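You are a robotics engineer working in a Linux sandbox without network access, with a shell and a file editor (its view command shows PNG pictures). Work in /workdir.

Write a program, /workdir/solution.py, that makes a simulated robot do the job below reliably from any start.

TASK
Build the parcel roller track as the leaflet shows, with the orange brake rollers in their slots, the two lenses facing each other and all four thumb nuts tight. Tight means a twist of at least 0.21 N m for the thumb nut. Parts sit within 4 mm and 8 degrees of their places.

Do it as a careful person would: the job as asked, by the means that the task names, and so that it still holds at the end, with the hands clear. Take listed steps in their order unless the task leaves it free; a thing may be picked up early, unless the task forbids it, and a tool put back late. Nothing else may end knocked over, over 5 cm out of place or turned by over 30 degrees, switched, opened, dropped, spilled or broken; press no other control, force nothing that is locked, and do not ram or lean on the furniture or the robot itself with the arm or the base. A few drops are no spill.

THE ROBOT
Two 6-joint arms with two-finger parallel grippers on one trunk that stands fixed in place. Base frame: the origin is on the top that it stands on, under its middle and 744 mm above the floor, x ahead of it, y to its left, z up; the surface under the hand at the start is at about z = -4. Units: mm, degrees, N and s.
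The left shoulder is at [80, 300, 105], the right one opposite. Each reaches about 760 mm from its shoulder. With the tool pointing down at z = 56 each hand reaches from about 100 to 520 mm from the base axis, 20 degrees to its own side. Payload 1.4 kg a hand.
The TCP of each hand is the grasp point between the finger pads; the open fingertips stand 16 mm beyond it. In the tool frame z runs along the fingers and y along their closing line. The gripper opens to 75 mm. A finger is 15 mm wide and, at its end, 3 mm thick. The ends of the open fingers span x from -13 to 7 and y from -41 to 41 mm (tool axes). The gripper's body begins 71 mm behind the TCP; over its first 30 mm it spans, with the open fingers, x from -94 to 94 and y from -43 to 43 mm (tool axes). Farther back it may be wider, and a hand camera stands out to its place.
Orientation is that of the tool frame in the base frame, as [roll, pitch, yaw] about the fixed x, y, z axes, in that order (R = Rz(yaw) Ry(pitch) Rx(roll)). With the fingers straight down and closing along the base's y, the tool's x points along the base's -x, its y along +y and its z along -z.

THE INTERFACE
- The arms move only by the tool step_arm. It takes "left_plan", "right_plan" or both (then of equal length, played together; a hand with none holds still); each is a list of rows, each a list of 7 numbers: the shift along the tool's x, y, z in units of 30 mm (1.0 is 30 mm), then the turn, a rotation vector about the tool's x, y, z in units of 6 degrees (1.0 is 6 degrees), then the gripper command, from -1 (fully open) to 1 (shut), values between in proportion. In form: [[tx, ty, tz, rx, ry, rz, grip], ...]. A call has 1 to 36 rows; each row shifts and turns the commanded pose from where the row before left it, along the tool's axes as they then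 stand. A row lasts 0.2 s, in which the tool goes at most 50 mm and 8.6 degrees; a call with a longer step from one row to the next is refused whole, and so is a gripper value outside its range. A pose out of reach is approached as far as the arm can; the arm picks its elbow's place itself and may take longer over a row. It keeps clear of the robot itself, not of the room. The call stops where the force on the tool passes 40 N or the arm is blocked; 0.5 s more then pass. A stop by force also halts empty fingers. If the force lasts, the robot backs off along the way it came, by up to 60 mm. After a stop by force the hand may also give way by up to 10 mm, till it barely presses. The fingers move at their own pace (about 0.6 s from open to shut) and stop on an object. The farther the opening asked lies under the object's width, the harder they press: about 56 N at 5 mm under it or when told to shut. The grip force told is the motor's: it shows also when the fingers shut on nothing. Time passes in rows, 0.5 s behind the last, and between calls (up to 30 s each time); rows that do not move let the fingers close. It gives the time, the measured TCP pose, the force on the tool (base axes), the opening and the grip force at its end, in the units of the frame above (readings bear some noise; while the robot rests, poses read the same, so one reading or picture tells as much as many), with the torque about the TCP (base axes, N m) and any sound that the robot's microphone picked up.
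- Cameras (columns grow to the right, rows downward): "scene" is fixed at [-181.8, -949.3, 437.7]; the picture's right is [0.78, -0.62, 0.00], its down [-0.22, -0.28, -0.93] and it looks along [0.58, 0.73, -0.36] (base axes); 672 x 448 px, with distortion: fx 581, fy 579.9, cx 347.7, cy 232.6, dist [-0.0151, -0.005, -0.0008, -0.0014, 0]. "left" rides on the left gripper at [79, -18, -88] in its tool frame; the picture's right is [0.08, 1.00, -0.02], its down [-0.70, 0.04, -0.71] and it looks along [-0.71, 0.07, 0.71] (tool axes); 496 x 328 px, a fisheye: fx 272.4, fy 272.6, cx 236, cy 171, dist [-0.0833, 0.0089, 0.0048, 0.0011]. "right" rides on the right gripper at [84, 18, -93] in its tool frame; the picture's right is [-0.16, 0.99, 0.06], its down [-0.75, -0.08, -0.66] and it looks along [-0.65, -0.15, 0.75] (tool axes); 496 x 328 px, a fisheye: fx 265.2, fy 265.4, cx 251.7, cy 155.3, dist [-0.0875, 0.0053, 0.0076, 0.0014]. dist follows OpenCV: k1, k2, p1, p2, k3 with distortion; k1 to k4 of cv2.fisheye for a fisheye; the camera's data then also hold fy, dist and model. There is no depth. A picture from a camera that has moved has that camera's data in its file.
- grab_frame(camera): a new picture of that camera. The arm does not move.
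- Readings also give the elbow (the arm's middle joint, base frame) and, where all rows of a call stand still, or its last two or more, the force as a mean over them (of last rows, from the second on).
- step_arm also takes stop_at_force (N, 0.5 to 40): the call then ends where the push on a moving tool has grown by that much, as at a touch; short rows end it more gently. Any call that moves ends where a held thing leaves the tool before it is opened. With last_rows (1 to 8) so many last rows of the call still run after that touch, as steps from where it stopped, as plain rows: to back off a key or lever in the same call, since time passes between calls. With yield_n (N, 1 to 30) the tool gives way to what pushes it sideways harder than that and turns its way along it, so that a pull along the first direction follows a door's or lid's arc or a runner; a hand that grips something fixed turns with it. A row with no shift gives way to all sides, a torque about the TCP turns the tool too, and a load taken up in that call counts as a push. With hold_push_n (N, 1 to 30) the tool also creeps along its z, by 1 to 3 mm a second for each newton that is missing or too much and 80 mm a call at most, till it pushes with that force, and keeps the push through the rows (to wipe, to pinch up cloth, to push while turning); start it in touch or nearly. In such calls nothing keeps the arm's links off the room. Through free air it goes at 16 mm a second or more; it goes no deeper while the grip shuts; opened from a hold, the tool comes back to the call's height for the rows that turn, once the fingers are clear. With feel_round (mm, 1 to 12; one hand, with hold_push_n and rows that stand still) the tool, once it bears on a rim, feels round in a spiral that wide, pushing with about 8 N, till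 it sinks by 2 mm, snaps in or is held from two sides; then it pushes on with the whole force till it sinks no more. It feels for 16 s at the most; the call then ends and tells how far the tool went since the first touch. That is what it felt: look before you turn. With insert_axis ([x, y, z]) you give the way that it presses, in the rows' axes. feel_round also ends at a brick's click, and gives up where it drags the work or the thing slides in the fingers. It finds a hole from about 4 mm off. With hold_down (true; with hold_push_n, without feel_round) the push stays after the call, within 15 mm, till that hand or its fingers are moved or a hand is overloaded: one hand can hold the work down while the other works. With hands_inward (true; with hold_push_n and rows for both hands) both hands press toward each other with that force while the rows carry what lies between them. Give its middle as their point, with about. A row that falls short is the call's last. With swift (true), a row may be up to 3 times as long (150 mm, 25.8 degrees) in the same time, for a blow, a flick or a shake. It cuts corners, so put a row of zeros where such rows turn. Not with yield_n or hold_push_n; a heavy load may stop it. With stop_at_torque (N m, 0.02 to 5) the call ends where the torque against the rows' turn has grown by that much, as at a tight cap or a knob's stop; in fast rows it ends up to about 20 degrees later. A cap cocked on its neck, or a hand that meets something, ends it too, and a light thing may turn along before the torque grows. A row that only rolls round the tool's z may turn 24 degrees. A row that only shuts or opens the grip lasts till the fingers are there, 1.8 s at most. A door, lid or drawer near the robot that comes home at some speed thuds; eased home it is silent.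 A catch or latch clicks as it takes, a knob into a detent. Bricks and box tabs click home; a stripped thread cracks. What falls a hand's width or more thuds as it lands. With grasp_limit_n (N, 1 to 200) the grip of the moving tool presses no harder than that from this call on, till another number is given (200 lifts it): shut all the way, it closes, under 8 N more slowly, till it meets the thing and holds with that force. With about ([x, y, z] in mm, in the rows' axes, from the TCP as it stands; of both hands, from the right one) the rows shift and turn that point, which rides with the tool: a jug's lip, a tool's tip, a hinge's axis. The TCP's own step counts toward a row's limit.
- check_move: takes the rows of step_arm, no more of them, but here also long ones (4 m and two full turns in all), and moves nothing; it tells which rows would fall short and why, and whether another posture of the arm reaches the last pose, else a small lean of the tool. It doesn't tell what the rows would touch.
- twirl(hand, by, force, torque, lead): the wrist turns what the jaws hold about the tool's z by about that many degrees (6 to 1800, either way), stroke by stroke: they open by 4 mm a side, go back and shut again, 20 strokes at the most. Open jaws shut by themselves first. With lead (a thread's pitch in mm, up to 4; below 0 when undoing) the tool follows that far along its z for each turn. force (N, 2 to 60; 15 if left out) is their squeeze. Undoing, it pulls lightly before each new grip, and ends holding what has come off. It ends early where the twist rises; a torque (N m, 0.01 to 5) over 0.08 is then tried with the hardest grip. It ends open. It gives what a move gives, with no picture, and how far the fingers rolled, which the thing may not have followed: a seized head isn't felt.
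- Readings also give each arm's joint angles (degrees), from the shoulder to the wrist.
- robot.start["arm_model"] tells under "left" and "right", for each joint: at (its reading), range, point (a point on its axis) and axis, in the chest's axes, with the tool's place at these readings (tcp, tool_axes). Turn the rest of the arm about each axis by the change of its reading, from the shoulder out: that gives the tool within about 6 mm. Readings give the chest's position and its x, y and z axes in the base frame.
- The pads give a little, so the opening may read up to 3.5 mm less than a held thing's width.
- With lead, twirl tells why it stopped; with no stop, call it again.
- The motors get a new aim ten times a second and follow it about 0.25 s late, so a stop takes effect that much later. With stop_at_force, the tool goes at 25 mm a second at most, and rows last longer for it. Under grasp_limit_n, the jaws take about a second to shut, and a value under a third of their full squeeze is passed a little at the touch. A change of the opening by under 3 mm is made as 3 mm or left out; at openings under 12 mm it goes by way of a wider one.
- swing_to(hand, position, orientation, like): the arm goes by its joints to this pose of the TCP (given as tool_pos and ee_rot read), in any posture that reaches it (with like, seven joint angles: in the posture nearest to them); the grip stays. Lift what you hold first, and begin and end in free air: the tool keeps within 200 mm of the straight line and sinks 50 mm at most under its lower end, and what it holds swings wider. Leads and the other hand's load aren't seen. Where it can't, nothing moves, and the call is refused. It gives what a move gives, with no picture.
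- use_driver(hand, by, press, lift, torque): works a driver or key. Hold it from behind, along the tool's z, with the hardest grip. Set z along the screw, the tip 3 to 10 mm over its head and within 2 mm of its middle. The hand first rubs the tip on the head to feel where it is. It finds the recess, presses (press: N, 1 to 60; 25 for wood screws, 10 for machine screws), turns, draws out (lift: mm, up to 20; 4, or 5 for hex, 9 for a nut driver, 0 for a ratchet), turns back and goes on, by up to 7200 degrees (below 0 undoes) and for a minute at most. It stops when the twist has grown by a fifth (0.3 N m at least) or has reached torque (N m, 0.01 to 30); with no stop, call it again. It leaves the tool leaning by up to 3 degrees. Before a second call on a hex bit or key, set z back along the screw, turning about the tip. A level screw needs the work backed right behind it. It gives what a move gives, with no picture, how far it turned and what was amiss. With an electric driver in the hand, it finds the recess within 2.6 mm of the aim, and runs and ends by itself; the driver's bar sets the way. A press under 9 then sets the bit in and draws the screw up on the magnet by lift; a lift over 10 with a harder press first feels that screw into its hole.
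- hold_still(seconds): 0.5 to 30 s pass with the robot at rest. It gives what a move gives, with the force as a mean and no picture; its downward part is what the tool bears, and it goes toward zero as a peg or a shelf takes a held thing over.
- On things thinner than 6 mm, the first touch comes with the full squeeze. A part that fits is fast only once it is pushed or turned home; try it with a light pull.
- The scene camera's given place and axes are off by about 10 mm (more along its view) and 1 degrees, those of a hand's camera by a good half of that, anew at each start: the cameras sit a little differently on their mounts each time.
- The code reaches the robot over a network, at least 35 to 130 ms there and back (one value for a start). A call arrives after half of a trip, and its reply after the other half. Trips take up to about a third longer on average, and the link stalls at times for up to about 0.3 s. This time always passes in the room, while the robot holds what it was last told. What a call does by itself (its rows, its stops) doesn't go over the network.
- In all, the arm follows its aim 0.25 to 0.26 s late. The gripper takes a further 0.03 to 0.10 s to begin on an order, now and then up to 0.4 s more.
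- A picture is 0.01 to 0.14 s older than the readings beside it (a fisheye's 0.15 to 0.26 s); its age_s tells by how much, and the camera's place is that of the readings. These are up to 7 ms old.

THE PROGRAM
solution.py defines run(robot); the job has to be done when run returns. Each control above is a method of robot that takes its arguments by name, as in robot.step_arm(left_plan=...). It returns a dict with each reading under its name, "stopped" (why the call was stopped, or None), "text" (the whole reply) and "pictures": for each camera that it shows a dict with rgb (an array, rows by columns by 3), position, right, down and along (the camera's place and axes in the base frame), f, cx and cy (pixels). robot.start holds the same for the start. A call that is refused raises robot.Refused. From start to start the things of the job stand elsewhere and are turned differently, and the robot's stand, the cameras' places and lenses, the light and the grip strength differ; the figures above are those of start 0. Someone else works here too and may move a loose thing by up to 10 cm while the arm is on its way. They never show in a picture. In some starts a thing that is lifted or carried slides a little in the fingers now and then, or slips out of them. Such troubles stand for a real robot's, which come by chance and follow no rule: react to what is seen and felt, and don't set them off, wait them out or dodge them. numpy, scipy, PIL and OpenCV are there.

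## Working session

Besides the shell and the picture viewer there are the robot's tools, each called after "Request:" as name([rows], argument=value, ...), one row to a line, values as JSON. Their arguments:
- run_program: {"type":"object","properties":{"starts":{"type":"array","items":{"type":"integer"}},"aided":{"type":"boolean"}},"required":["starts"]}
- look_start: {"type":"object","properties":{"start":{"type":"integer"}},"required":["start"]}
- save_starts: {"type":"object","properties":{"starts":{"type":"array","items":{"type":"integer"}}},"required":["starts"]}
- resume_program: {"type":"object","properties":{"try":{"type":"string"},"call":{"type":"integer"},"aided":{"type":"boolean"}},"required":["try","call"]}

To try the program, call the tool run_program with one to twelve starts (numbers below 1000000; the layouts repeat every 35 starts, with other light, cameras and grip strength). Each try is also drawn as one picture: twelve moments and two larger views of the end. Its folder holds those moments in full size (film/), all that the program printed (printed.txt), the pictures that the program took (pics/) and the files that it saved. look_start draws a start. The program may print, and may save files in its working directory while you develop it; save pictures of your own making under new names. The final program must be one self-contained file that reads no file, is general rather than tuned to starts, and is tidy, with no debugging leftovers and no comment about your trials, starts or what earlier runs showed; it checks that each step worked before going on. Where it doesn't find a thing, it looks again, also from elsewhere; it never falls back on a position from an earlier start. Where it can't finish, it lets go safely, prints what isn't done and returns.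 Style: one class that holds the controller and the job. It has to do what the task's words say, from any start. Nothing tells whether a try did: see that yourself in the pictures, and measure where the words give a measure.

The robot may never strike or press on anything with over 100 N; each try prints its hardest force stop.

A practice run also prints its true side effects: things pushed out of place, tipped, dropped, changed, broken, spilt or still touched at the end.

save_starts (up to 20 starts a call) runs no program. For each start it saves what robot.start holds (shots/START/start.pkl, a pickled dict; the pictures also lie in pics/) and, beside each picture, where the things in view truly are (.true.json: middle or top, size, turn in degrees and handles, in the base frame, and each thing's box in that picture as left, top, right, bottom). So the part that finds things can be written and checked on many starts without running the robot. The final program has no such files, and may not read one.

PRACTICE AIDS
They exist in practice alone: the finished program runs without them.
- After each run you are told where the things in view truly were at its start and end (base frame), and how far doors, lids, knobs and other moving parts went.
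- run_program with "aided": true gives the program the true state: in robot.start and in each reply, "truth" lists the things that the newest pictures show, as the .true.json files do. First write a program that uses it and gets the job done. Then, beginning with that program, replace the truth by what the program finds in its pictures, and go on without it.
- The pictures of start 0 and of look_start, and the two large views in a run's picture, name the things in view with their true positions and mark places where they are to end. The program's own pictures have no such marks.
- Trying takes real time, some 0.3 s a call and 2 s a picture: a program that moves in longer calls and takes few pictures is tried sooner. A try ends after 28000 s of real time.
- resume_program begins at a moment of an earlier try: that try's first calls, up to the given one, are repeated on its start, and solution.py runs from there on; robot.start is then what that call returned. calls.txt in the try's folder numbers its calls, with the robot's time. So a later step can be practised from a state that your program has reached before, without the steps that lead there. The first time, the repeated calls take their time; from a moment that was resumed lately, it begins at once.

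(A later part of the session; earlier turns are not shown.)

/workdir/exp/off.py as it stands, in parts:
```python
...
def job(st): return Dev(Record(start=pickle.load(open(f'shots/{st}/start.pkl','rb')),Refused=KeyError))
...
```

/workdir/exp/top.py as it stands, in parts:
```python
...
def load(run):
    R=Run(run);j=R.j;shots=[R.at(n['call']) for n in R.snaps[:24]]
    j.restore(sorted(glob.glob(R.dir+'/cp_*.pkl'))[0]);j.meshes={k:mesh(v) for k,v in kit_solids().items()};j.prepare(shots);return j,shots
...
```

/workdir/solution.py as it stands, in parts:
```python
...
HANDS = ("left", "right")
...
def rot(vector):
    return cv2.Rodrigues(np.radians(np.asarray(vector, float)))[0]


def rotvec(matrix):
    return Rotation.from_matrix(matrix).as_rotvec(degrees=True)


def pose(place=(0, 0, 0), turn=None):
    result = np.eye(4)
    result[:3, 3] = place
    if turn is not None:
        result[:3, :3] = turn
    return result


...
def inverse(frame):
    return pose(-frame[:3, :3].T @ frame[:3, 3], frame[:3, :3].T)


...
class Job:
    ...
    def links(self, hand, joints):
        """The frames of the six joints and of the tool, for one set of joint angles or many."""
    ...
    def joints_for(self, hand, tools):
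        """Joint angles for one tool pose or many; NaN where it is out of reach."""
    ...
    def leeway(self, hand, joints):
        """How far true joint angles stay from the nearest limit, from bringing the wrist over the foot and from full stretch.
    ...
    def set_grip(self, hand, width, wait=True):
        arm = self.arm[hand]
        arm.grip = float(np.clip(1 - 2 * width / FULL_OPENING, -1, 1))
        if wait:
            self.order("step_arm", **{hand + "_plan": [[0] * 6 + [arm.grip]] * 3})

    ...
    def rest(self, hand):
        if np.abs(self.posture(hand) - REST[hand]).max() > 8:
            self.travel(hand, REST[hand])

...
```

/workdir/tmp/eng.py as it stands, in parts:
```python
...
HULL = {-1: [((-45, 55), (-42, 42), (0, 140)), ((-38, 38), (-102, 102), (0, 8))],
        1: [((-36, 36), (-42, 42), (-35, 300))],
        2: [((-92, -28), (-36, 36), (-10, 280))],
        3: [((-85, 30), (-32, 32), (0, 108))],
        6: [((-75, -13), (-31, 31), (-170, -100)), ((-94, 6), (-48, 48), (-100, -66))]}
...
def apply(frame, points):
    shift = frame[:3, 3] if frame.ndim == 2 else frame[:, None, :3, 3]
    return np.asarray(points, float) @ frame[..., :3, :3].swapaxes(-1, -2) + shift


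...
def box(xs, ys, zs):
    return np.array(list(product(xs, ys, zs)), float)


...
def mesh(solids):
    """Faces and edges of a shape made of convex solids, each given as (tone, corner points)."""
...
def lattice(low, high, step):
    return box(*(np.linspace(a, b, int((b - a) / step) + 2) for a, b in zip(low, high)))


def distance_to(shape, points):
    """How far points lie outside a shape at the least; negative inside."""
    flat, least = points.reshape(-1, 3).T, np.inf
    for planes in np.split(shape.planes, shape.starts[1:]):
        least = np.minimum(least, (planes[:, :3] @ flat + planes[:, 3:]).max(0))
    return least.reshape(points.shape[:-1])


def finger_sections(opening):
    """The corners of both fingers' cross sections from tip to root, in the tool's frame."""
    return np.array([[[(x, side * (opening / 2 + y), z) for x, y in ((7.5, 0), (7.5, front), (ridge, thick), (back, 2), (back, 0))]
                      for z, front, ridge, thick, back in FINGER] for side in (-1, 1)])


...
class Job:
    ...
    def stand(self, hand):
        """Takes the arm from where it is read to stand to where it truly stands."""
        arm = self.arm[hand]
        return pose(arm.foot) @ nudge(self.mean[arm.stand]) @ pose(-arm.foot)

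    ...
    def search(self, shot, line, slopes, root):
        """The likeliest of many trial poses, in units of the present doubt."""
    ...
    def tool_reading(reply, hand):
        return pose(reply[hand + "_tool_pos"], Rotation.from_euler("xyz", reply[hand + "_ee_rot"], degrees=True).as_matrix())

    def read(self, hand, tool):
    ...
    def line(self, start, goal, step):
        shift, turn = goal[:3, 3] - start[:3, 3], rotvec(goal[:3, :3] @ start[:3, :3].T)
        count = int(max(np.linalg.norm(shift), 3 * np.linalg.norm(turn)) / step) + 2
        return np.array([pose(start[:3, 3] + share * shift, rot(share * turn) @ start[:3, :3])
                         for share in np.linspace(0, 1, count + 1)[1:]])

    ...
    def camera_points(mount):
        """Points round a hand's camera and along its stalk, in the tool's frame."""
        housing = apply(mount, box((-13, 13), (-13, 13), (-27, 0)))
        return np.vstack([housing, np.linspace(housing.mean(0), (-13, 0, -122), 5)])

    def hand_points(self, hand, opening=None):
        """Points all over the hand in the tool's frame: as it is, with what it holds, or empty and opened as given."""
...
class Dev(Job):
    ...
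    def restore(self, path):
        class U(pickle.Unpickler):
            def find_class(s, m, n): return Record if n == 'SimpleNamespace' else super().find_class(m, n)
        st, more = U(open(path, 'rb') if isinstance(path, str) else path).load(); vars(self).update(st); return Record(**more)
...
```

View /workdir/tmp/a.png

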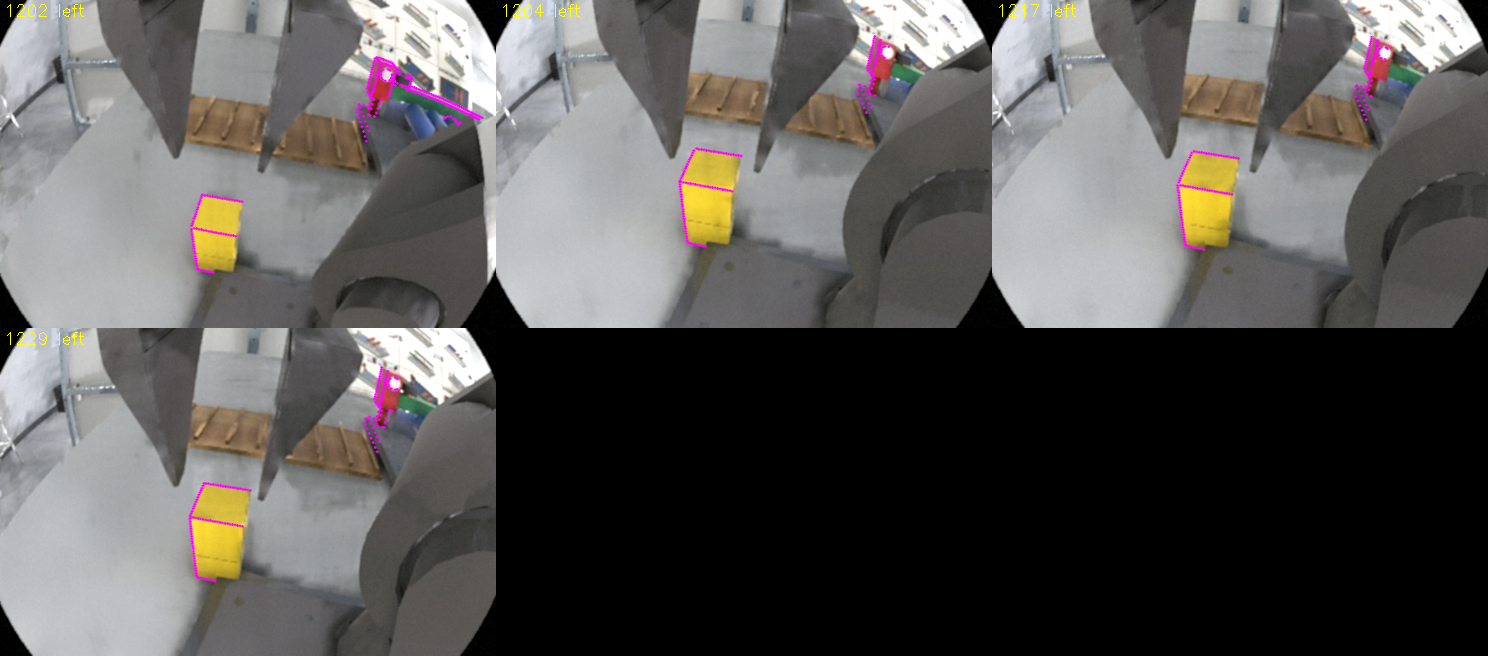

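```bash
cd /workdir; ls dev old exp | tr '\n' ' '; echo; grep -l check_move dev/* old/* exp/* 2>/dev/null; cat build.py; cat dev/common.py; cat dev/full.py; for f in runs/03[157]*/say.txt; do n=$(grep -c "meet the robot" $f); [ $n -gt 0 ] && echo $f $n; done
```

```text
dev: aid.py common.py drag.py drop.py e1.py e2.py e3.py e4.py e5.py feel.py full.py guard.py lim.py part.py  exp: an1.py an2.py an3.py an4.py armfit.py ba.py eng0.py fo.py lib0.py mem.py off.py ov.py rp.py sh.py sum.py sweep.py t1.py t10.py t11.py t12.py t13.py t14.py t15.py t16.py t17.py t2.py t3.py t30.py t31.py t32.py t33.py t34.py t35.py t36.py t37.py t4.py t40.py t41.py t42.py t43.py t44.py t45.py t46.py t47.py t48.py t49.py t5.py t50.py t51.py t52.py t6.py t7.py t8.py t9.py top.py u1.py u2.py u3.py u4.py u5.py v0.py v1.py v2.py v3.py v4.py v5.py v6.py v7.py v8.py v9.py w1.py w2.py w3.py w4.py w5.py zo.py  old: src0 
dev/guard.py
import sys,glob,zlib,base64
s=''.join(open(f).read() for f in sorted(glob.glob('src/*.py')))
if sys.argv[1]=='final': s=''.join(l for l in s.splitlines(True) if not l.rstrip().endswith('# DEV'))
else: s+=''.join('\nimport io,zlib,base64\nCP=io.BytesIO(zlib.decompress(base64.b64decode(%r)))\n'%base64.b64encode(zlib.compress(open(n,'rb').read())) for n in sys.argv[1:] if n.endswith('.pkl'))+''.join(open(f'dev/{n}.py').read() for n in ['common']+sys.argv[1:] if not n.endswith('.pkl'))
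compile(s,'solution.py','exec');open('solution.py','w').write(s)


import pickle, time, traceback, sys, os
np.set_printoptions(precision=2, suppress=True, linewidth=200)
KN = {'track base': 'base', 'slotted rail': 'rail', 'guide bar': 'bar', 'roller': 'roller', 'brake roller': 'brake', 'end stop': 'stop', 'light sensor': 'sensor', 'reflector': 'reflector', 'thumb nut': 'nut'}


OUT = [sys.stdout]


class Spy:
    def __init__(s, robot):
        s.r, s.start, s.Refused, s.log, s.truth = robot, robot.start, robot.Refused, [], robot.start.get('truth')

    def __getattr__(s, name):
        def f(**k):
            try: r = getattr(s.r, name)(**k)
            except s.Refused as e:
                s.log.append((name, k, str(e))); print(len(s.log), 'REFUSED', name, str(e)[:200]); raise
            s.log.append((name, k, {a: b for a, b in r.items() if a != 'pictures'})); s.truth = r.get('truth', s.truth); s.last = r
            extra = {a: b for a, b in r.items() if b is not None and not a.startswith(('left_', 'right_', 'chest')) and a not in ('t', 'text', 'pictures', 'truth') and 'allow a turn' not in a and 'stopped in' not in a}
            if extra and name != 'grab_frame': print(len(s.log), 'EXTRA', name, str(extra)[:300], file=OUT[0], flush=True)
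            return r
        return f


class Dev(Job):
    def __init__(self, robot):
        self.notes = []; self.out = open('say.txt', 'w') if hasattr(robot, 'step_arm') else sys.stdout; OUT[0] = self.out
        if 'CP' in globals(): self.robot = Spy(robot); self.reply = robot.start
        else: super().__init__(Spy(robot))

    def note(self, what, **k): self.notes.append(dict(what=what, call=len(self.robot.log), tag=getattr(self, 'tag', ''), **k))
    def say(self, *a): print(len(self.robot.log), *[round(x, 2) if isinstance(x, float) else x for x in a], file=self.out, flush=True)
    def checkpoint(self, name, **more):
        import types
        class P(pickle.Pickler):
            def reducer_override(s, o): return (types.SimpleNamespace, (), vars(o)) if isinstance(o, Record) else NotImplemented
        n = len(self.robot.log) + getattr(self, 'n0', 0)
        with open(f'cp_{n:04d}_{name}.pkl', 'wb') as f: P(f).dump(({k: v for k, v in vars(self).items() if k not in ('robot', 'out', 'notes', 'album', 'reply', 'trials')} | dict(n0=n), more))
    def restore(self, path):
        class U(pickle.Unpickler):
            def find_class(s, m, n): return Record if n == 'SimpleNamespace' else super().find_class(m, n)
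        st, more = U(open(path, 'rb') if isinstance(path, str) else path).load(); vars(self).update(st); return Record(**more)
    def report(self, *a): pass
    def show(self, what, m):
        (F, sl), bs = self.frame(m.part), self.frame(self.base)[1]
        M = np.array([adjoint(pose(-p))[:2] @ (sl - bs) for p in apply(F, self.ends(m.part))]); sd = np.sqrt(np.einsum('pij,jk,pik->p', M, self.cov, M))
        self.say(what, self.offsets(m).ravel().round(1), 'sd', sd.max().round(1), 'sh', np.array([m.part.share or 0, self.base.share or 0]), self.mean[m.part.delta].round(1), self.mean[self.arm[m.hand].bias][[0, 2, 4]].round(1), self.reply.get(m.hand + '_ft_force', ''))
    def snap(self, hand):
        s = super().snap(hand); self.note('snap', hand=hand, mean=self.mean.copy(), held=[a.held and [p is a.held for p in self.parts].index(True) for a in self.arm.values()], stance=[x[:3] for x in s.stance], widths=[a.width for a in self.arm.values()], parts=[(p.kind, 'base' if p.parent is self.base and p is not self.base else p.parent, p.local, p.delta) for p in self.parts]); return s
    def look(self, hand, *a):
        s = super().look(hand, *a); self.notes[-1].update(after=self.mean.copy(), shares=[p.share for p in self.parts], points=[p.points for p in self.parts]); return s
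    def save(self): pickle.dump(dict(log=self.robot.log, notes=self.notes, start={a: b for a, b in self.robot.start.items() if a != 'pictures'}), open('rec.pkl', 'wb'))


def run(robot):
    j = Dev(robot)
    try: main(j)
    except Exception: traceback.print_exc(file=sys.stdout)
    j.save()
def main(j):
    if 'CP' in globals(): j.restore(CP)
    t=time.time();j.build();j.finish();j.checkpoint('end');j.say('real',time.time()-t,'cpu',time.process_time())
runs/035_start144/say.txt 6
runs/035_start156/say.txt 2
runs/037_start147/say.txt 35
runs/037_start153/say.txt 41
runs/037_start157/say.txt 133
runs/037_start158/say.txt 20
```

```bash
cd /workdir; sed -n '/== roller/,$p' runs/037_start153/say.txt | grep -E "==|TROUBLE|EXTRA|after" | cut -c1-190 | awk '!/EXTRA/ || (++n%25==1)' | head -30; echo; awk '$1>=760 && $1<=900' runs/037_start147/say.txt | cut -c1-230 | awk '!/EXTRA/ || (++n%6==1)' | head -40; grep -i "refus" runs/037_start147/calls.txt | head -2 | cut -c1-400
```

```text
213 == roller left 2.49 [ 0.  0. -1.] [-0.  0. 10.] [173.89 508.61] to [-90.   0.] True t 400.0
243 after 0 0.93 [ 0.73  0.5  -0.18  0.03  0.13  0.1 ] base [  8.77 -19.34   0.     0.     0.     2.99]
243 == roller right 3.01 [ 0.  0. -1.] [-0.  0. 10.] [ 328.53 -257.11] to [126.   0.] True t 456.6
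274 after 0 0.93 [-0.63 -0.47 -0.12  0.04  0.07 -0.46] base [  6.58 -19.69   0.     0.     0.     2.88]
274 == roller right 3.13 [ 0.  0. -1.] [-0.  0. 10.] [ 326.29 -141.19] to [54.  0.] True t 512.0
304 after 0 0.92 [ 0.16 -0.93  0.81 -0.08 -0.29 -0.27] base [  6.5  -18.9    0.     0.     0.     2.86]
304 == roller right 4.2 [ 0.21  0.   -0.98] [-2.08  0.    9.78] [ 327.39 -199.39] to [-18.   0.] True t 561.9
350 after 1 0.89 [-0.12 -0.93  0.14  0.14 -0.01 -0.07] base [  6.59 -19.23   0.     0.     0.     3.04]
350 == roller left 6.5 [ 0.1   0.   -0.99] [-1.05  0.    9.95] [325.8  -83.14] to [-126.    0.] True t 638.5
372 EXTRA step_arm {'left hand out of reach, approached as far as the arm can': "row 1 (row 1: the arm would meet the robot's body; short by 6.0 mm and 1.0 degrees)"}
511 EXTRA step_arm {'left hand out of reach, approached as far as the arm can': "row 1 (row 1: the arm would meet the robot's body; short by 4.0 mm and 1.0 degrees)"}
598 TROUBLE the roller doesn't go in
610 TROUBLE the roller was set down, to be sought afresh
621 == roller left 6.33 [ 0.  0. -1.] [-0.  0. 10.] [227.22 614.29] to [-54.   0.] True t 973.9
655 after 0 0.9 [-1.1  -0.51 -0.12 -0.04  0.19  0.1 ] base [  7.29 -18.97   0.     0.     0.     3.05]
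655 == roller left 8.49 [-0.31  0.   -0.95] [3.09 0.   9.51] [368.54 233.74] to [-126.    0.] True t 1043.8
874 TROUBLE the roller doesn't go in
887 TROUBLE the roller was set down, to be sought afresh
898 == roller left 12.48 [ 0.1   0.   -0.99] [-1.05  0.    9.95] [341.8  476.37] to [-126.    0.] True t 1408.1
927 after 0 0.87 [-1.27 -0.25 -0.21  0.06  0.25 -0.13] base [  7.65 -18.31   0.     0.     0.     2.85]
927 == brake left 6.93 [ 0.  0. -1.] [-0.  0. 10.] [202.59 561.64] to [90.  0.] True t 1459.2
954 after 0 0.89 [-0.52 -0.3   0.11 -0.02  0.21 -0.04] base [  8.08 -18.44   0.     0.     0.     2.9 ]
954 == brake left 7.16 [ 0.  0. -1.] [-0.  0. 10.] [147.97 458.38] to [18.  0.] True t 1506.2
985 after 0 0.92 [-0.17 -0.16  0.59 -0.09  0.42  0.01] base [  8.7  -18.28   0.     0.     0.     2.87]
985 == bar left 3.23 [ 0.  0. -1.] [-0.    0.   23.06] [474.4  450.91] to [ 0. 69.] True t 1558.5
1090 after 3 0.95 [ 0.   -0.74 -0.12  0.24 -0.05  0.28] base [  8.74 -18.01   0.     0.     0.     2.91]
1090 == bar right 4.45 [ 0.41  0.   -0.91] [-4.07  0.   22.2 ] [491.61 -51.93] to [  0. -69.] True t 1707.8
1133 after 0 0.97 [ 0.    0.48  0.25 -0.46 -0.02  0.01] base [  7.36 -19.15   0.     0.     0.     2.77]
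1133 == nut right 2.2 [ 0.1   0.   -0.99] [-0.94  0.   20.  ] [ 373.39 -408.59] to [156. -69.] True t 1779.8
1164 after 0 0.77 [-1.34  0.33  0.75  0.01 -0.59  0.36] base [  7.93 -19.81   0.     0.     0.     2.77]

762 EXTRA step_arm {'left hand out of reach, approached as far as the arm can': "row 1 (row 1: the arm would meet the robot's body; short by 3.0 mm and 3.0 degrees)"}
765   nut 0.71 5.33 [-7.47  6.5   0.    0.    0.   -3.09]
773 stroke False 1890.0 [ 0.09  1.03 -1.06  0.16 -0.19 -0.42] 27.2
779   nut 0.71 5.1 [-7.44  6.4   0.    0.    0.   -3.11]
782 EXTRA step_arm {'left hand out of reach, approached as far as the arm can': "row 1 (row 1: the arm would meet the robot's body; short by 4.0 mm and 7.0 degrees)"}
787 stroke False 2160.0 [-0.21  1.36 -1.28  0.3   0.   -0.25] 27.2
793   nut 0.72 4.87 [-7.29  6.27  0.    0.    0.   -3.09]
801 stroke False 2430.0 [-0.08  0.54 -1.5   0.13 -0.05 -0.31] 27.2
805 EXTRA step_arm {'left hand out of reach, approached as far as the arm can': "row 4 (row 4: the arm would meet the robot's body; short by 0.0 mm and 4.0 degrees)"}
808   nut 0.77 5.85 [-7.13  6.34  0.    0.    0.   -3.16]
812 stroke False 2700.0 [ 0.09  0.93  1.41  0.38 -0.27 -2.25] 27.2
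818   nut 0.71 4.33 [-7.26  6.56  0.    0.    0.   -3.14]
826 stroke False 2970.0 [ 0.31  1.12 -0.11  0.1  -0.41 -1.54] 26.9
833   nut 0.79 5.36 [-7.04  6.63  0.    0.    0.   -3.14]
837 stroke False 3240.0 [ 1.79  1.19  1.24  0.6  -0.72 -2.31] 25.5
841 EXTRA step_arm {'left hand out of reach, approached as far as the arm can': "row 2 (row 2: the arm would meet the robot's body; short by 1.0 mm and 4.0 degrees)"}
844   nut 0.75 4.48 [-7.06  6.54  0.    0.    0.   -3.12]
847 stroke False 3510.0 [-0.03  0.64 -0.14  0.51 -0.02 -2.47] 25.5
854   nut 0.72 3.63 [-7.11  6.66  0.    0.    0.   -3.12]
857 stroke False 3780.0 [ 1.49  1.41  0.49  0.71 -0.27 -3.35] 25.5
864   nut 0.65 2.98 [-7.06  6.57  0.    0.    0.   -3.11]
868 stroke False 4050.0 [-0.06  0.66  1.85  0.36 -0.16 -3.29] 26.9
875   nut 0.69 1.99 [-7.02  6.62  0.    0.    0.   -3.12]
876 TROUBLE a nut doesn't get tight
876 == strokes left [-0.1   0.   -0.99] [-175. -440.]
884 stroke True 265.0 [ -0.6   -0.37   1.75   0.3   -1.15 170.46] 27.2
889   nut 0.72 1.24 [-7.16  6.74  0.    0.    0.   -3.09]
891 wrench [0.08, -0.05, 0.33] [-2.5, -0.8, 1.9] [ 0.43  0.12 -0.26 -0.17  0.09  2.41]
892 wrench [0.07, -0.06, 0.28] [-1.7, 0.1, 1.7] [ 0.28  0.05 -0.21 -0.27 -0.1   2.02]
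893 wrench [0.04, -0.02, 0.21] [-1.1, 0.9, 2.6] [ 0.38  0.18 -0.2  -0.3  -0.03  2.17]
894 wrench [0.0, 0.01, 0.12] [-0.8, 1.7, 2.5] [ 0.26  0.35 -0.23 -0.24  0.07  1.6 ]
895 wrench [0.04, -0.02, 0.19] [-3.0, 0.9, 3.0] [ 0.09  0.56 -0.3  -0.15  0.14  1.18]
898 stroke True 530.0 [  0.27  -0.57   0.44   1.16  -0.85 116.61] 25.5
```

```bash
cd /workdir; cat dev/guard.py; cat exp/off.py | cut -c1-220 | head -30; grep -l check_move runs/*/calls.txt; python3 - <<'E'
import pickle,glob
for f in glob.glob('runs/*/calls.txt'):
    if 'check_move' in open(f).read():
        try: r=pickle.load(open(f.replace('calls.txt','rec.pkl'),'rb'))
        except Exception as e: print(f,e);continue
        L=[l for l in r['log'] if l[0]=='check_move']; print(f,len(L))
        for l in L[:3]: print(str(l[2])[:900])
r=pickle.load(open('runs/037_start147/rec.pkl','rb'))
print([l[2] for l in r['log'] if isinstance(l[2],str)][:2])
E
```

```text
def main(j):
    R=np.random.default_rng(1);D=[]
    for h in HANDS: j.rest(h)
    j.travel('right',np.array([55,15,70,78,0,0.]))
    for k,rest in enumerate((REST['left'],np.array([80,0,75,78,0,0.]))):
        if k: j.travel('left',rest)
        n=0
        while n<110:
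            b=np.radians(R.uniform(-150,-20));u=np.array([np.cos(b),np.sin(b),0]);z=R.choice([10,10,40,80,150,250])
            turn=rot([0,0,85])@rot([0,180-R.uniform(0,45),0])@rot([R.normal(0,12),0,0])@rot([0,0,R.uniform(-110,110)])
            T=np.array([pose(np.array([60,300,z])+u*r,turn) for r in np.arange(230,55,-5)])
            if not (j.leeway('right',j.joints_for('right',T))>2).all(): continue
            n+=1;a=j.arm['right'].aim;rows=[]
            for t in T:
                s=inverse(a)@t;rows.append([*(s[:3,3]/30),*(rotvec(s[:3,:3])/6),-1]);a=t
            try: r=j.robot.r.check_move(right_plan=np.array(rows).tolist())
            except j.robot.Refused as e: print(str(e)[:100]);continue
            D.append((k,j.arm['left'].joints,T,r['text']))
    print(D[0][3][:700]);pickle.dump(D,open('guard.pkl','wb'))
import glob,pickle,sys
_s=''.join(open(f).read() for f in sorted(glob.glob('src/*.py')))+open('dev/common.py').read()+open('dev/aid.py').read()
open('tmp/eng.py','w').write(_s);exec(compile(_s,'tmp/eng.py','exec'))
def job(st): return Dev(Record(start=pickle.load(open(f'shots/{st}/start.pkl','rb')),Refused=KeyError))
def things(s):
    import json;best=[]
    for c in ('scene','left','right'):
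        for t in json.load(open(f'shots/{s}/pics/000_{c}.true.json'))['things']:
            if not any(b['name']==t['name'] and b['centre']==t['centre'] for b in best): best.append(t)
    return best
def load_pic(path):
    import json;d=json.load(open(path.replace('.png','.json')));d=d.get('camera_data',d);d['rgb']=cv2.imread(path)[...,::-1];return d
def shot_of(j,path,width=None):
    h='left' if 'left' in path else 'right';p=load_pic(path)
    if width is not None:j.arm[h].width=width
    j.read(h,j.camera_pose(p)@inverse(j.arm[h].camera.local));return j.develop(h,p)
SV=[0,1,4,6,8,10,13,14,15,16,18,23]
def album(st,run='021'):
    al,start=pickle.load(open(glob.glob(f'runs/{run}_start{st}/album.pkl')[0],'rb'));j=Dev(Record(start=start,Refused=KeyError));shots=[]
    for h,p,T,W in al:
        for o in HANDS: j.arm[o].width=W[o];j.read(o,T[o])
        shots.append(s:=j.develop(h,p));s.layers={k:v.astype(np.float16) for k,v in s.layers.items()}
    return j,shots
def calibrated(st):
    j,shots=album(st);H={h:j.arm[h].hull for h in HANDS};j.restore(f'tmp/cp_0000_cal{st}.pkl')
    for h in HANDS:j.arm[h].hull=H[h];j.arm[h].bias=j.unknowns(np.zeros(6))
    j.prepare(shots)
    return j,shots
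def par(f,L):
    from multiprocessing import Pool
runs/004_start0/calls.txt
runs/026_start0/calls.txt
runs/026_start0/calls.txt 0
runs/004_start0/calls.txt [Errno 2] No such file or directory: 'runs/004_start0/rec.pkl'
['it found no way there; nothing moved', 'it found no way there; nothing moved']
```

```bash
cd /workdir; cp solution.py tmp/solution_037.py; cat > dev/guard2.py <<'E'
def main(j):
    R=np.random.default_rng(int(abs(j.robot.start['left_tool_pos'][2])*100));D=[];t0=time.time()
    for h in HANDS: j.rest(h)
    for h,w,N in (('left',36,900),('right',36,250),('left',12,150)):
        j.set_grip(h,w);n=0;foot=j.arm[h].foot
        while n<N and time.time()-t0<1500:
            b=np.radians(R.uniform(-110,110));u=np.array([np.cos(b),np.sin(b),0]);z=R.choice([10,25,45,65,90,130,180])+R.uniform(-8,8)
            turn=rot([0,0,np.degrees(b)])@rot([0,180-R.uniform(-25,25),0])@rot([R.normal(0,15),0,0])@rot([0,0,R.uniform(-113,113)])
            if R.random()<.6: T=np.array([pose(foot+(0,0,z)+u*r,turn) for r in np.arange(200,40,-5)])
            else:
                r=R.uniform(70,170);T=np.array([pose(foot+(0,0,z)+u*r,turn) for z in np.arange(165,5,-5)])
            Q=j.joints_for(h,T);ok=np.cumsum(~(j.leeway(h,Q)>0.5))==0
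            if ok.sum()<8: continue
            T=T[ok];n+=1;a=j.arm[h].aim;rows=[]
            for t in [*j.links(h,np.linspace(j.arm[h].joints,Q[0],6)[1:-1])[-1],*T]:
                s=inverse(a)@t;rows.append([*(s[:3,3]/30),*(rotvec(s[:3,:3])/6),j.arm[h].grip]);a=t
            try: r=j.robot.r.check_move(**{h+'_plan':np.array(rows).tolist()})
            except j.robot.Refused as e: print(str(e)[:100]);continue
            D.append((h,w,j.arm[h].camera.local,T,r['text']))
    print(len(D),time.time()-t0);pickle.dump(D,open('guard.pkl','wb'))
E
python3 build.py guard2
```

```text
(no output)
```

Request:
run_program(starts=[157,0], aided=true)

```text
start 157: the program ran to its end; ended at 196 s after 1307 calls; force stops 0; side effects: none; picture: runs/038_start157/film.png
truly, at the start (base frame, mm): track base middle [326.0, 74.0, 38.0], turned -82.0 degrees; slotted rail middle [428.0, 276.0, 12.0], turned 103.0 degrees; guide bar middle [485.0, 340.0, 5.0], turned -76.0 degrees; slotted rail middle [488.0, -121.0, 12.0], turned -88.0 degrees; guide bar middle [562.0, -155.0, 5.0], turned -86.0 degrees; roller middle [269.0, 507.0, 16.0], turned -82.0 degrees; roller middle [384.0, -358.0, 15.0], turned -82.0 degrees; roller middle [285.0, 383.0, 16.0], turned -82.0 degrees; roller middle [359.0, -172.0, 15.0], turned -82.0 degrees; brake roller middle [293.0, 321.0, 16.0], turned -82.0 degrees; roller middle [376.0, -296.0, 15.0], turned -82.0 degrees; brake roller middle [277.0, 445.0, 16.0], turned -82.0 degrees; roller middle [368.0, -234.0, 15.0], turned -82.0 degrees; end stop middle [500.0, -427.0, 41.0], turned 122.0 degrees; light sensor middle [105.0, 410.0, 21.0], turned 9.0 degrees; reflector middle [586.0, 462.0, 21.0], turned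 -140.0 degrees
truly, at the end (base frame, mm): track base middle [326.0, 74.0, 38.0], turned -82.0 degrees; slotted rail middle [428.0, 276.0, 12.0], turned 103.0 degrees; guide bar middle [485.0, 340.0, 5.0], turned -76.0 degrees; slotted rail middle [488.0, -121.0, 12.0], turned -88.0 degrees; guide bar middle [562.0, -155.0, 5.0], turned -86.0 degrees; roller middle [269.0, 507.0, 16.0], turned -82.0 degrees; roller middle [384.0, -358.0, 15.0], turned -82.0 degrees; roller middle [285.0, 383.0, 16.0], turned -82.0 degrees; roller middle [359.0, -172.0, 15.0], turned -82.0 degrees; brake roller middle [293.0, 321.0, 16.0], turned -82.0 degrees; roller middle [376.0, -296.0, 15.0], turned -82.0 degrees; brake roller middle [277.0, 445.0, 16.0], turned -82.0 degrees; roller middle [368.0, -234.0, 15.0], turned -82.0 degrees; end stop middle [500.0, -427.0, 41.0], turned 122.0 degrees; light sensor middle [105.0, 410.0, 21.0], turned 9.0 degrees; reflector middle [586.0, 462.0, 21.0], turned -140.0 degrees
1300 289.8806185722351

start 0: the program ran to its end; ended at 117 s after 1307 calls; force stops 0; side effects: none; picture: runs/038_start0/film.png
truly, at the start (base frame, mm): track base middle [279.0, -90.0, 35.0], turned -91.0 degrees; slotted rail middle [442.0, 119.0, 12.0], turned -92.0 degrees; guide bar middle [522.0, 119.0, 6.0], turned -89.0 degrees; slotted rail middle [446.0, -313.0, 12.0], turned -91.0 degrees; guide bar middle [526.0, -274.0, 6.0], turned -87.0 degrees; roller middle [280.0, 336.0, 15.0], turned -88.0 degrees; roller middle [340.0, -497.0, 15.0], turned -69.0 degrees; roller middle [283.0, 226.0, 15.0], turned -88.0 degrees; roller middle [282.0, -343.0, 15.0], turned -69.0 degrees; brake roller middle [285.0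, 171.0, 15.0], turned -88.0 degrees; roller middle [320.0, -446.0, 15.0], turned -69.0 degrees; brake roller middle [282.0, 281.0, 15.0], turned -88.0 degrees; roller middle [301.0, -394.0, 15.0], turned -69.0 degrees; end stop middle [465.0, -588.0, 37.0], turned 94.0 degrees; light sensor middle [226.0, 427.0, 20.0], turned 97.0 degrees; reflector middle [573.0, 306.0, 20.0], turned 84.0 degrees
truly, at the end (base frame, mm): track base middle [279.0, -90.0, 35.0], turned -91.0 degrees; slotted rail middle [442.0, 119.0, 12.0], turned -92.0 degrees; guide bar middle [522.0, 119.0, 6.0], turned -89.0 degrees; slotted rail middle [446.0, -313.0, 12.0], turned -91.0 degrees; guide bar middle [526.0, -274.0, 6.0], turned -87.0 degrees; roller middle [280.0, 336.0, 15.0], turned -88.0 degrees; roller middle [340.0, -497.0, 15.0], turned -69.0 degrees; roller middle [283.0, 226.0, 15.0], turned -88.0 degrees; roller middle [282.0, -343.0, 15.0], turned -69.0 degrees; brake roller middle [285.0, 171.0, 15.0], turned -88.0 degrees; roller middle [320.0, -446.0, 15.0], turned -69.0 degrees; brake roller middle [282.0, 281.0, 15.0], turned -88.0 degrees; roller middle [301.0, -394.0, 15.0], turned -69.0 degrees; end stop middle [465.0, -588.0, 37.0], turned 94.0 degrees; light sensor middle [226.0, 427.0, 20.0], turned 97.0 degrees; reflector middle [573.0, 306.0, 20.0], turned 84.0 degrees
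1300 257.02872014045715
```

```bash
cd /workdir; cp tmp/solution_037.py solution.py; python3 - <<'E'
import pickle,re,collections
D=pickle.load(open('runs/038_start0/guard.pkl','rb'))
C=collections.Counter()
for d in D: C[re.sub(r'[\d.]+','N',d[4])[:140]]+=1
for k,v in C.most_common(6): print(v,k)
print([d[4] for d in D if 'meet' in d[4]][0][:900])
E
```

```text
200 every row is in reach
65 left hand would fall short: row N, N, N, N, N, N, N, N, N, N, N, N, N, N, N (row N: the arm would meet the robot's body; short by N mm and N
51 left hand would fall short: row N, N, N, N, N, N, N, N, N, N, N, N, N, N, N, N (row N: the arm would meet the robot's body; short by N mm an
50 left hand would fall short: row N, N, N, N, N, N, N, N, N, N, N, N, N, N (row N: the arm would meet the robot's body; short by N mm and N de
45 left hand would fall short: row N, N, N, N, N, N, N, N, N, N, N (row N: the arm would meet the robot's body; short by N mm and N degrees; no
45 left hand would fall short: row N, N, N, N, N, N, N, N, N, N, N, N (row N: the arm would meet the robot's body; short by N mm and N degrees;
left hand would fall short: row 23, 24, 25, 26, 27, 28, 29, 30, 31, 32, 33, 34, 35, 36 (row 23: the arm would meet the robot's body; short by 7.0 mm and 0.0 degrees; no clear posture reaches the last pose from here; it does with the tool turned by [-6.0, 13.0, -5.0] degrees about the base axes)
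```

```bash
cd /workdir; cat > exp/g1.py <<'E'
exec(open('exp/off.py').read())
import re
j=job(0);B=[];OK=[]
for st in (0,157):
    for h,w,cam,T,text in pickle.load(open(f'runs/038_start{st}/guard.pkl','rb')):
        if 'every row' in text: OK.append((h,w,st,cam,T[-1]));continue
        m=re.search(r"\(row (\d+): the arm would meet",text)
        if not m or int(m[1])<=5: continue
        k=int(m[1])-5;B.append((h,w,st,cam,(T[k]+T[k-1])/2))
print(len(B),len(OK))
def feats(L):
    out=[]
    for h,w,st,cam,T in L:
        q=j.joints_for(h,T);F=np.array(j.links(h,q));F[:,:3,3]-=j.arm[h].foot;out.append((h=='left',w,st,q,F,cam))
    return [np.array(x) for x in zip(*out)]
pickle.dump((feats(B),feats(OK)),open('tmp/guard.pkl','wb'))
left,w,st,q,F,cam=feats(B);arm=j.arm['left']
G=[]
for i in range(len(q)):
    groups=[lattice(*zip(*HULL[6][0]),20),lattice(*zip(*HULL[6][1]),20),j.camera_points(cam[i]),finger_sections(w[i]).reshape(-1,3)]
    G.append([distance_to(arm.hull[l].mesh,apply(A@F[i,6],g)).min() for l,A in ((-1,np.eye(4)),(1,inverse(F[i,1]))) for g in groups])
G=np.array(G);m=G.min(1)
print(np.percentile(m,[0,5,25,50,75,95,100]))
for k in range(8):
    s=G.argmin(1)==k
    if s.any(): print(k,s.sum(),np.percentile(m[s],[0,5,25,50,75,95,100]))
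im=np.full((900,1400,3),255,np.uint8)
for p,(x,lo,hi) in enumerate(((q[:,0],-130,130),(q[:,5],-120,120),(F[:,6,2,3],0,200),(q[:,4],-50,50))):
    ox,oy=700*(p%2),450*(p//2)
    for v in (0,20,40): cv2.line(im,(ox,oy+330-6*v),(ox+680,oy+330-6*v),(200,200,200))
    for a,b,s in zip(x,m,st): cv2.circle(im,(int(ox+(a-lo)/(hi-lo)*680),int(oy+330-6*b)),2,(0,0,255) if s else (255,0,0),-1)
cv2.imwrite('tmp/a.png',im)
E
OMP_NUM_THREADS=1 python3 exp/g1.py
```

```text
2057 418
[-22.9  -15.27  -9.49  -4.77   1.34  18.42  64.83]
0 3 [-7.71 -6.79 -3.14  1.42  4.68  7.3   7.95]
1 69 [-17.75 -13.26  -8.75  -5.01  -2.48  11.43  24.82]
2 178 [-16.71 -12.71  -8.19  -4.77  -1.52  13.72  24.41]
3 371 [-19.44 -13.9   -6.84   1.01  11.62  23.62  64.83]
4 3 [-8.41 -6.81 -0.43  7.55 11.09 13.92 14.63]
5 275 [-19.34 -13.25  -8.89  -3.92   5.35  16.66  22.54]
6 680 [-22.9  -16.93 -12.2   -7.97  -3.23   5.39  32.72]
7 478 [-18.28 -13.    -7.76  -3.14   1.69  21.67  37.08]
```

View /workdir/tmp/a.png

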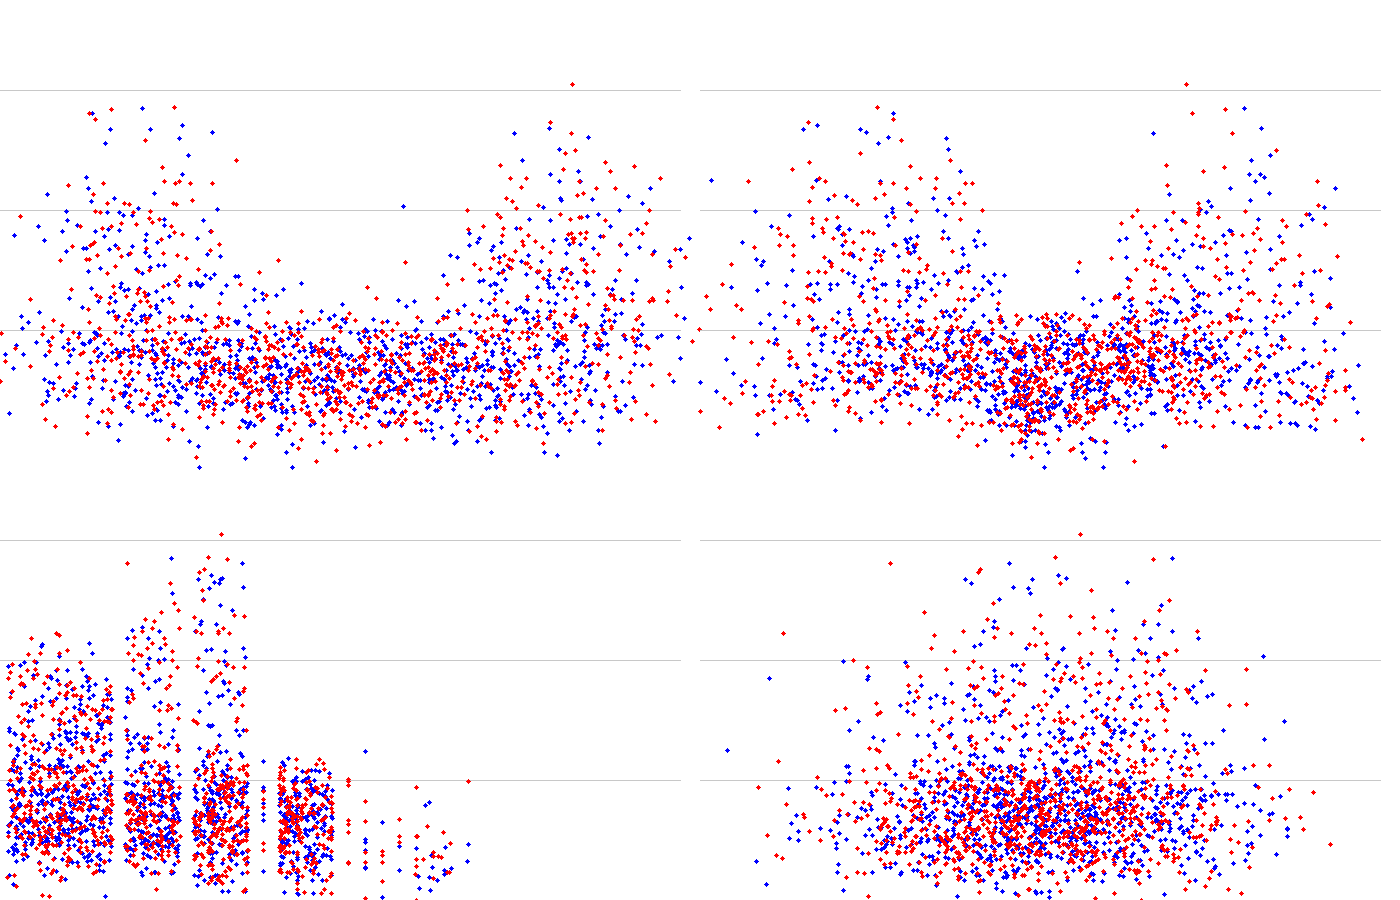

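```bash
cd /workdir; cat > exp/g2.py <<'E'
exec(open('exp/off.py').read())
from scipy.optimize import least_squares
j=job(0);(left,w,st,q,F,cam),OK=pickle.load(open('tmp/guard.pkl','rb'))
def pts(w,cam):
    j.arm['left'].camera.local=cam;return j.hand_points('left',w)
P=np.array([pts(a,c) for a,c in zip(w,cam)])
W=np.einsum('nij,npj->npi',F[:,6,:3,:3],P)+F[:,6,None,:3,3]
A=np.linalg.inv(F[:,1])@F[:,6];U=np.einsum('nij,npj->npi',A[:,:3,:3],P)+A[:,None,:3,3]
def gaps(p):
    tent=mesh([('arm',np.vstack([box((-p[0],p[0]),(-p[1],p[1]),(-20,p[2])),box((-p[3],p[3]),(-p[4],p[4]),[p[5]])]))])
    col=mesh([('arm',box((-45,p[6]),(-p[7],p[7]),(0,140)))]);up=mesh([('arm',box((-36,p[8]),(-p[9],p[9]),(p[10],300)))])
    return np.array([distance_to(tent,W).min(1),distance_to(col,W).min(1),distance_to(up,U).min(1)])
p0=np.array([38,102,15,38,38,60,45,35,30,36,-30.])
r=least_squares(lambda p:np.append(gaps(p).min(0),(p-p0)*.1),p0,loss='soft_l1',f_scale=3,diff_step=2e-2,max_nfev=15);print(r.x)
for p in (r.x,[38,102,8,38,38,70,55,42,36,42,-35],[40,104,20,40,40,80,50,42,36,42,-35]):
  G=gaps(p);m=G.min(0);print('all',np.percentile(m,[0,1,5,25,50,75,95,99,100]))
  for k in range(3):
    s=G.argmin(0)==k
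    if s.any(): print(k,s.sum(),np.percentile(m[s],[0,1,5,25,50,75,95,99,100]))
G=gaps(r.x);m=G.min(0)
im=np.full((900,1400,3),255,np.uint8)
for p,(x,lo,hi) in enumerate(((q[:,0],-130,130),(q[:,5],-120,120),(F[:,6,2,3],0,200),(q[:,4],-50,50))):
    ox,oy=700*(p%2),450*(p//2)
    for v in (0,20,40): cv2.line(im,(ox,oy+330-6*v),(ox+680,oy+330-6*v),(200,200,200))
    for a,b,s in zip(x,m,G.argmin(0)): cv2.circle(im,(int(ox+(a-lo)/(hi-lo)*680),int(oy+330-6*b)),2,[(0,0,255),(0,160,0),(255,0,0)][s],-1)
cv2.imwrite('tmp/a.png',im)
E
OMP_NUM_THREADS=1 python3 exp/g2.py
```

```text
[ 12.93 108.22  56.53  42.27  86.37  56.59  41.54  41.16  29.28  25.59 -33.74]
all [-15.31 -10.35  -7.89  -2.69  -0.06   2.25   6.04  10.13  62.08]
0 674 [-15.31 -11.61  -7.18  -1.72   0.1    1.65   4.16   7.62  62.08]
1 432 [-11.45 -10.21  -7.33  -2.89  -0.31   2.37   7.46  13.34  17.92]
2 951 [-12.33 -10.2   -8.31  -3.44   0.01   2.89   6.49   9.42  16.5 ]
all [-22.9  -18.72 -15.27  -9.4   -4.78   0.61  17.87  27.42  64.83]
0 232 [-16.05 -10.45  -4.53   2.26   8.17  16.7   25.33  39.43  64.83]
1 426 [-19.38 -16.96 -15.07  -9.5   -6.17  -2.87   7.7   20.07  25.58]
2 1399 [-22.9  -19.   -15.49 -10.14  -5.64  -0.85  14.54  26.5   36.56]
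all [-22.9  -18.62 -14.82  -8.82  -4.42   0.19  13.54  24.3   62.83]
0 365 [-18.16 -12.75  -7.49  -1.18   4.59  11.61  23.    30.92  62.83]
1 226 [-17.56 -14.84 -11.9   -7.92  -4.93  -1.97   5.62  18.92  24.51]
2 1466 [-22.9  -18.99 -15.43 -10.08  -5.91  -1.55   8.48  16.33  27.38]
```

View /workdir/tmp/a.png

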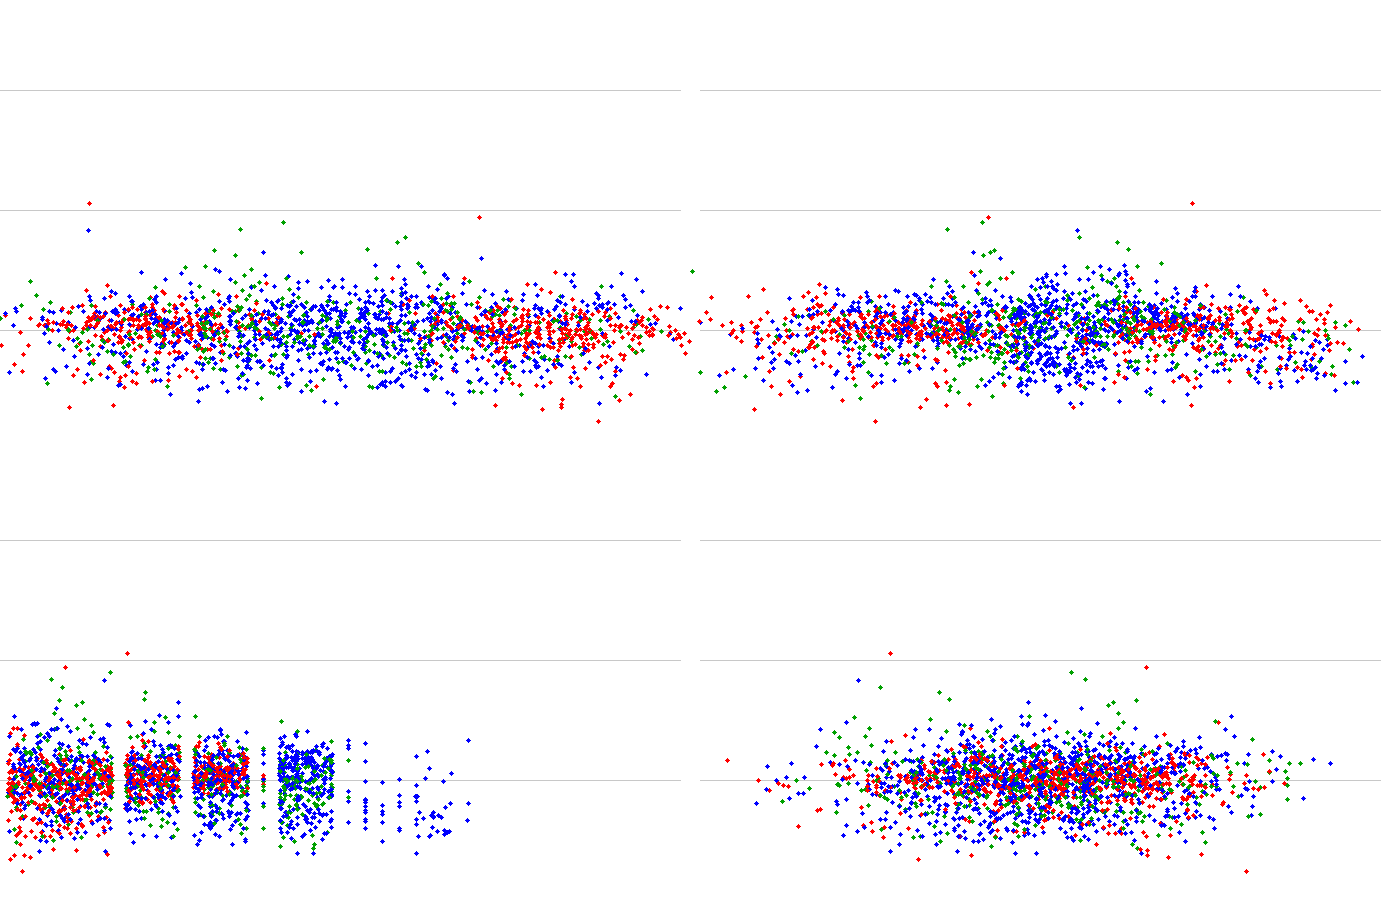

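```bash
cd /workdir; cat > exp/g3.py <<'E'
exec(open('exp/g2.py').read().split('def gaps')[0])
def rb(X,lo,hi,R): return (np.linalg.norm(X-np.clip(X,lo,hi),axis=2)-R).min(1)
def gaps(p):
    return np.array([rb(W,(0,-p[0],0),(0,p[0],p[1]),p[2]),rb(W,(0,0,0),(0,0,p[3]),p[4]),rb(U,(0,-p[5],p[7]),(0,p[5],264),p[6])])
p0=np.array([60,20,45,105,45,5,30,0.])
r=least_squares(lambda p:np.append(gaps(p).min(0),(p-p0)*.1),p0,loss='soft_l1',f_scale=3,max_nfev=30);print(r.x)
for p in (r.x,[*r.x[:3],105,48,0,35,0]):
  G=gaps(p);m=G.min(0);print('all',np.percentile(m,[0,1,5,25,50,75,95,99,100]))
  for k in range(3):
    s=G.argmin(0)==k
    if s.any(): print(k,s.sum(),np.percentile(m[s],[0,1,5,25,50,75,95,99,100]))
for run in ('035_start144','035_start156','037_start147','037_start153','037_start157','037_start158'):
    rec=pickle.load(open(f'runs/{run}/rec.pkl','rb'));k=Dev.__new__(Dev);k.restore(sorted(glob.glob(f'runs/{run}/cp_*'))[-1]);L=[]
    for n,(name,a,rep) in enumerate(rec['log']):
        if not isinstance(rep,str) and 'meet the robot' in rep['text']:
            h='left' if 'left_plan' in a else 'right';qq=k.joints_for(h,k.tool_reading(rep,h));Fr=np.array(k.links(h,qq));pp=k.hand_points(h,rep[h+'_width'])
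            Tr=k.stand(h)@np.array(k.links(h,qq+k.mean[k.arm[h].offsets]))
            L.append((apply(Fr[6],pp)-k.arm[h].foot,apply(inverse(Fr[1])@Fr[6],pp),apply(Tr[6],pp)-k.arm[h].foot))
    W,U,W2=map(np.array,zip(*L));G=gaps(r.x);print(run,h,len(L),np.bincount(G.argmin(0)),np.percentile(G.min(0),[0,50,100]),'true-read',(W2-W).mean((0,1)))
E
OMP_NUM_THREADS=1 python3 exp/g3.py
```

```text
[ 71.85  35.34  39.91 101.71  56.04   7.08  26.6    0.  ]
all [-26.76 -14.82  -9.37  -3.92   0.13   3.53   7.7   10.57  62.71]
0 737 [-25.65 -15.82 -11.64  -3.54   0.26   2.99   6.32   9.46  62.71]
1 1023 [-26.76 -13.34  -8.53  -4.24   0.18   4.02   8.18  11.04  22.86]
2 297 [-9.68 -9.42 -6.82 -3.45 -0.24  3.55  8.48 10.14 13.4 ]
all [-25.65 -14.87 -10.32  -3.11   0.87   5.1   10.26  13.1   62.71]
0 824 [-25.65 -15.64 -10.76  -2.92   0.82   3.71   7.28  11.28  62.71]
1 215 [-18.73  -8.99  -5.29   0.41   4.29   7.99  12.67  14.18  16.65]
2 1018 [-16.85 -13.43 -10.39  -3.93   0.29   6.17  10.53  13.01  21.4 ]
035_start144 right 6 [0 6] [18.58 19.76 21.4 ] true-read [ 3.74 -3.51 -1.12]
035_start156 left 2 [0 2] [20.77 21.08 21.38] true-read [ 4.74  6.11 -6.68]
037_start147 left 35 [ 0 35] [14.86 16.5  21.3 ] true-read [ 0.45 -1.13  0.11]
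037_start153 left 41 [ 0  0 41] [13.92 14.31 15.21] true-read [ 0.81 -0.45  2.9 ]
037_start157 left 133 [114  19] [-0.95  7.11 13.07] true-read [-7.99  5.96 -1.06]
037_start158 left 20 [ 0 20] [17.18 18.56 21.93] true-read [ 0.31  0.76 -0.21]
```

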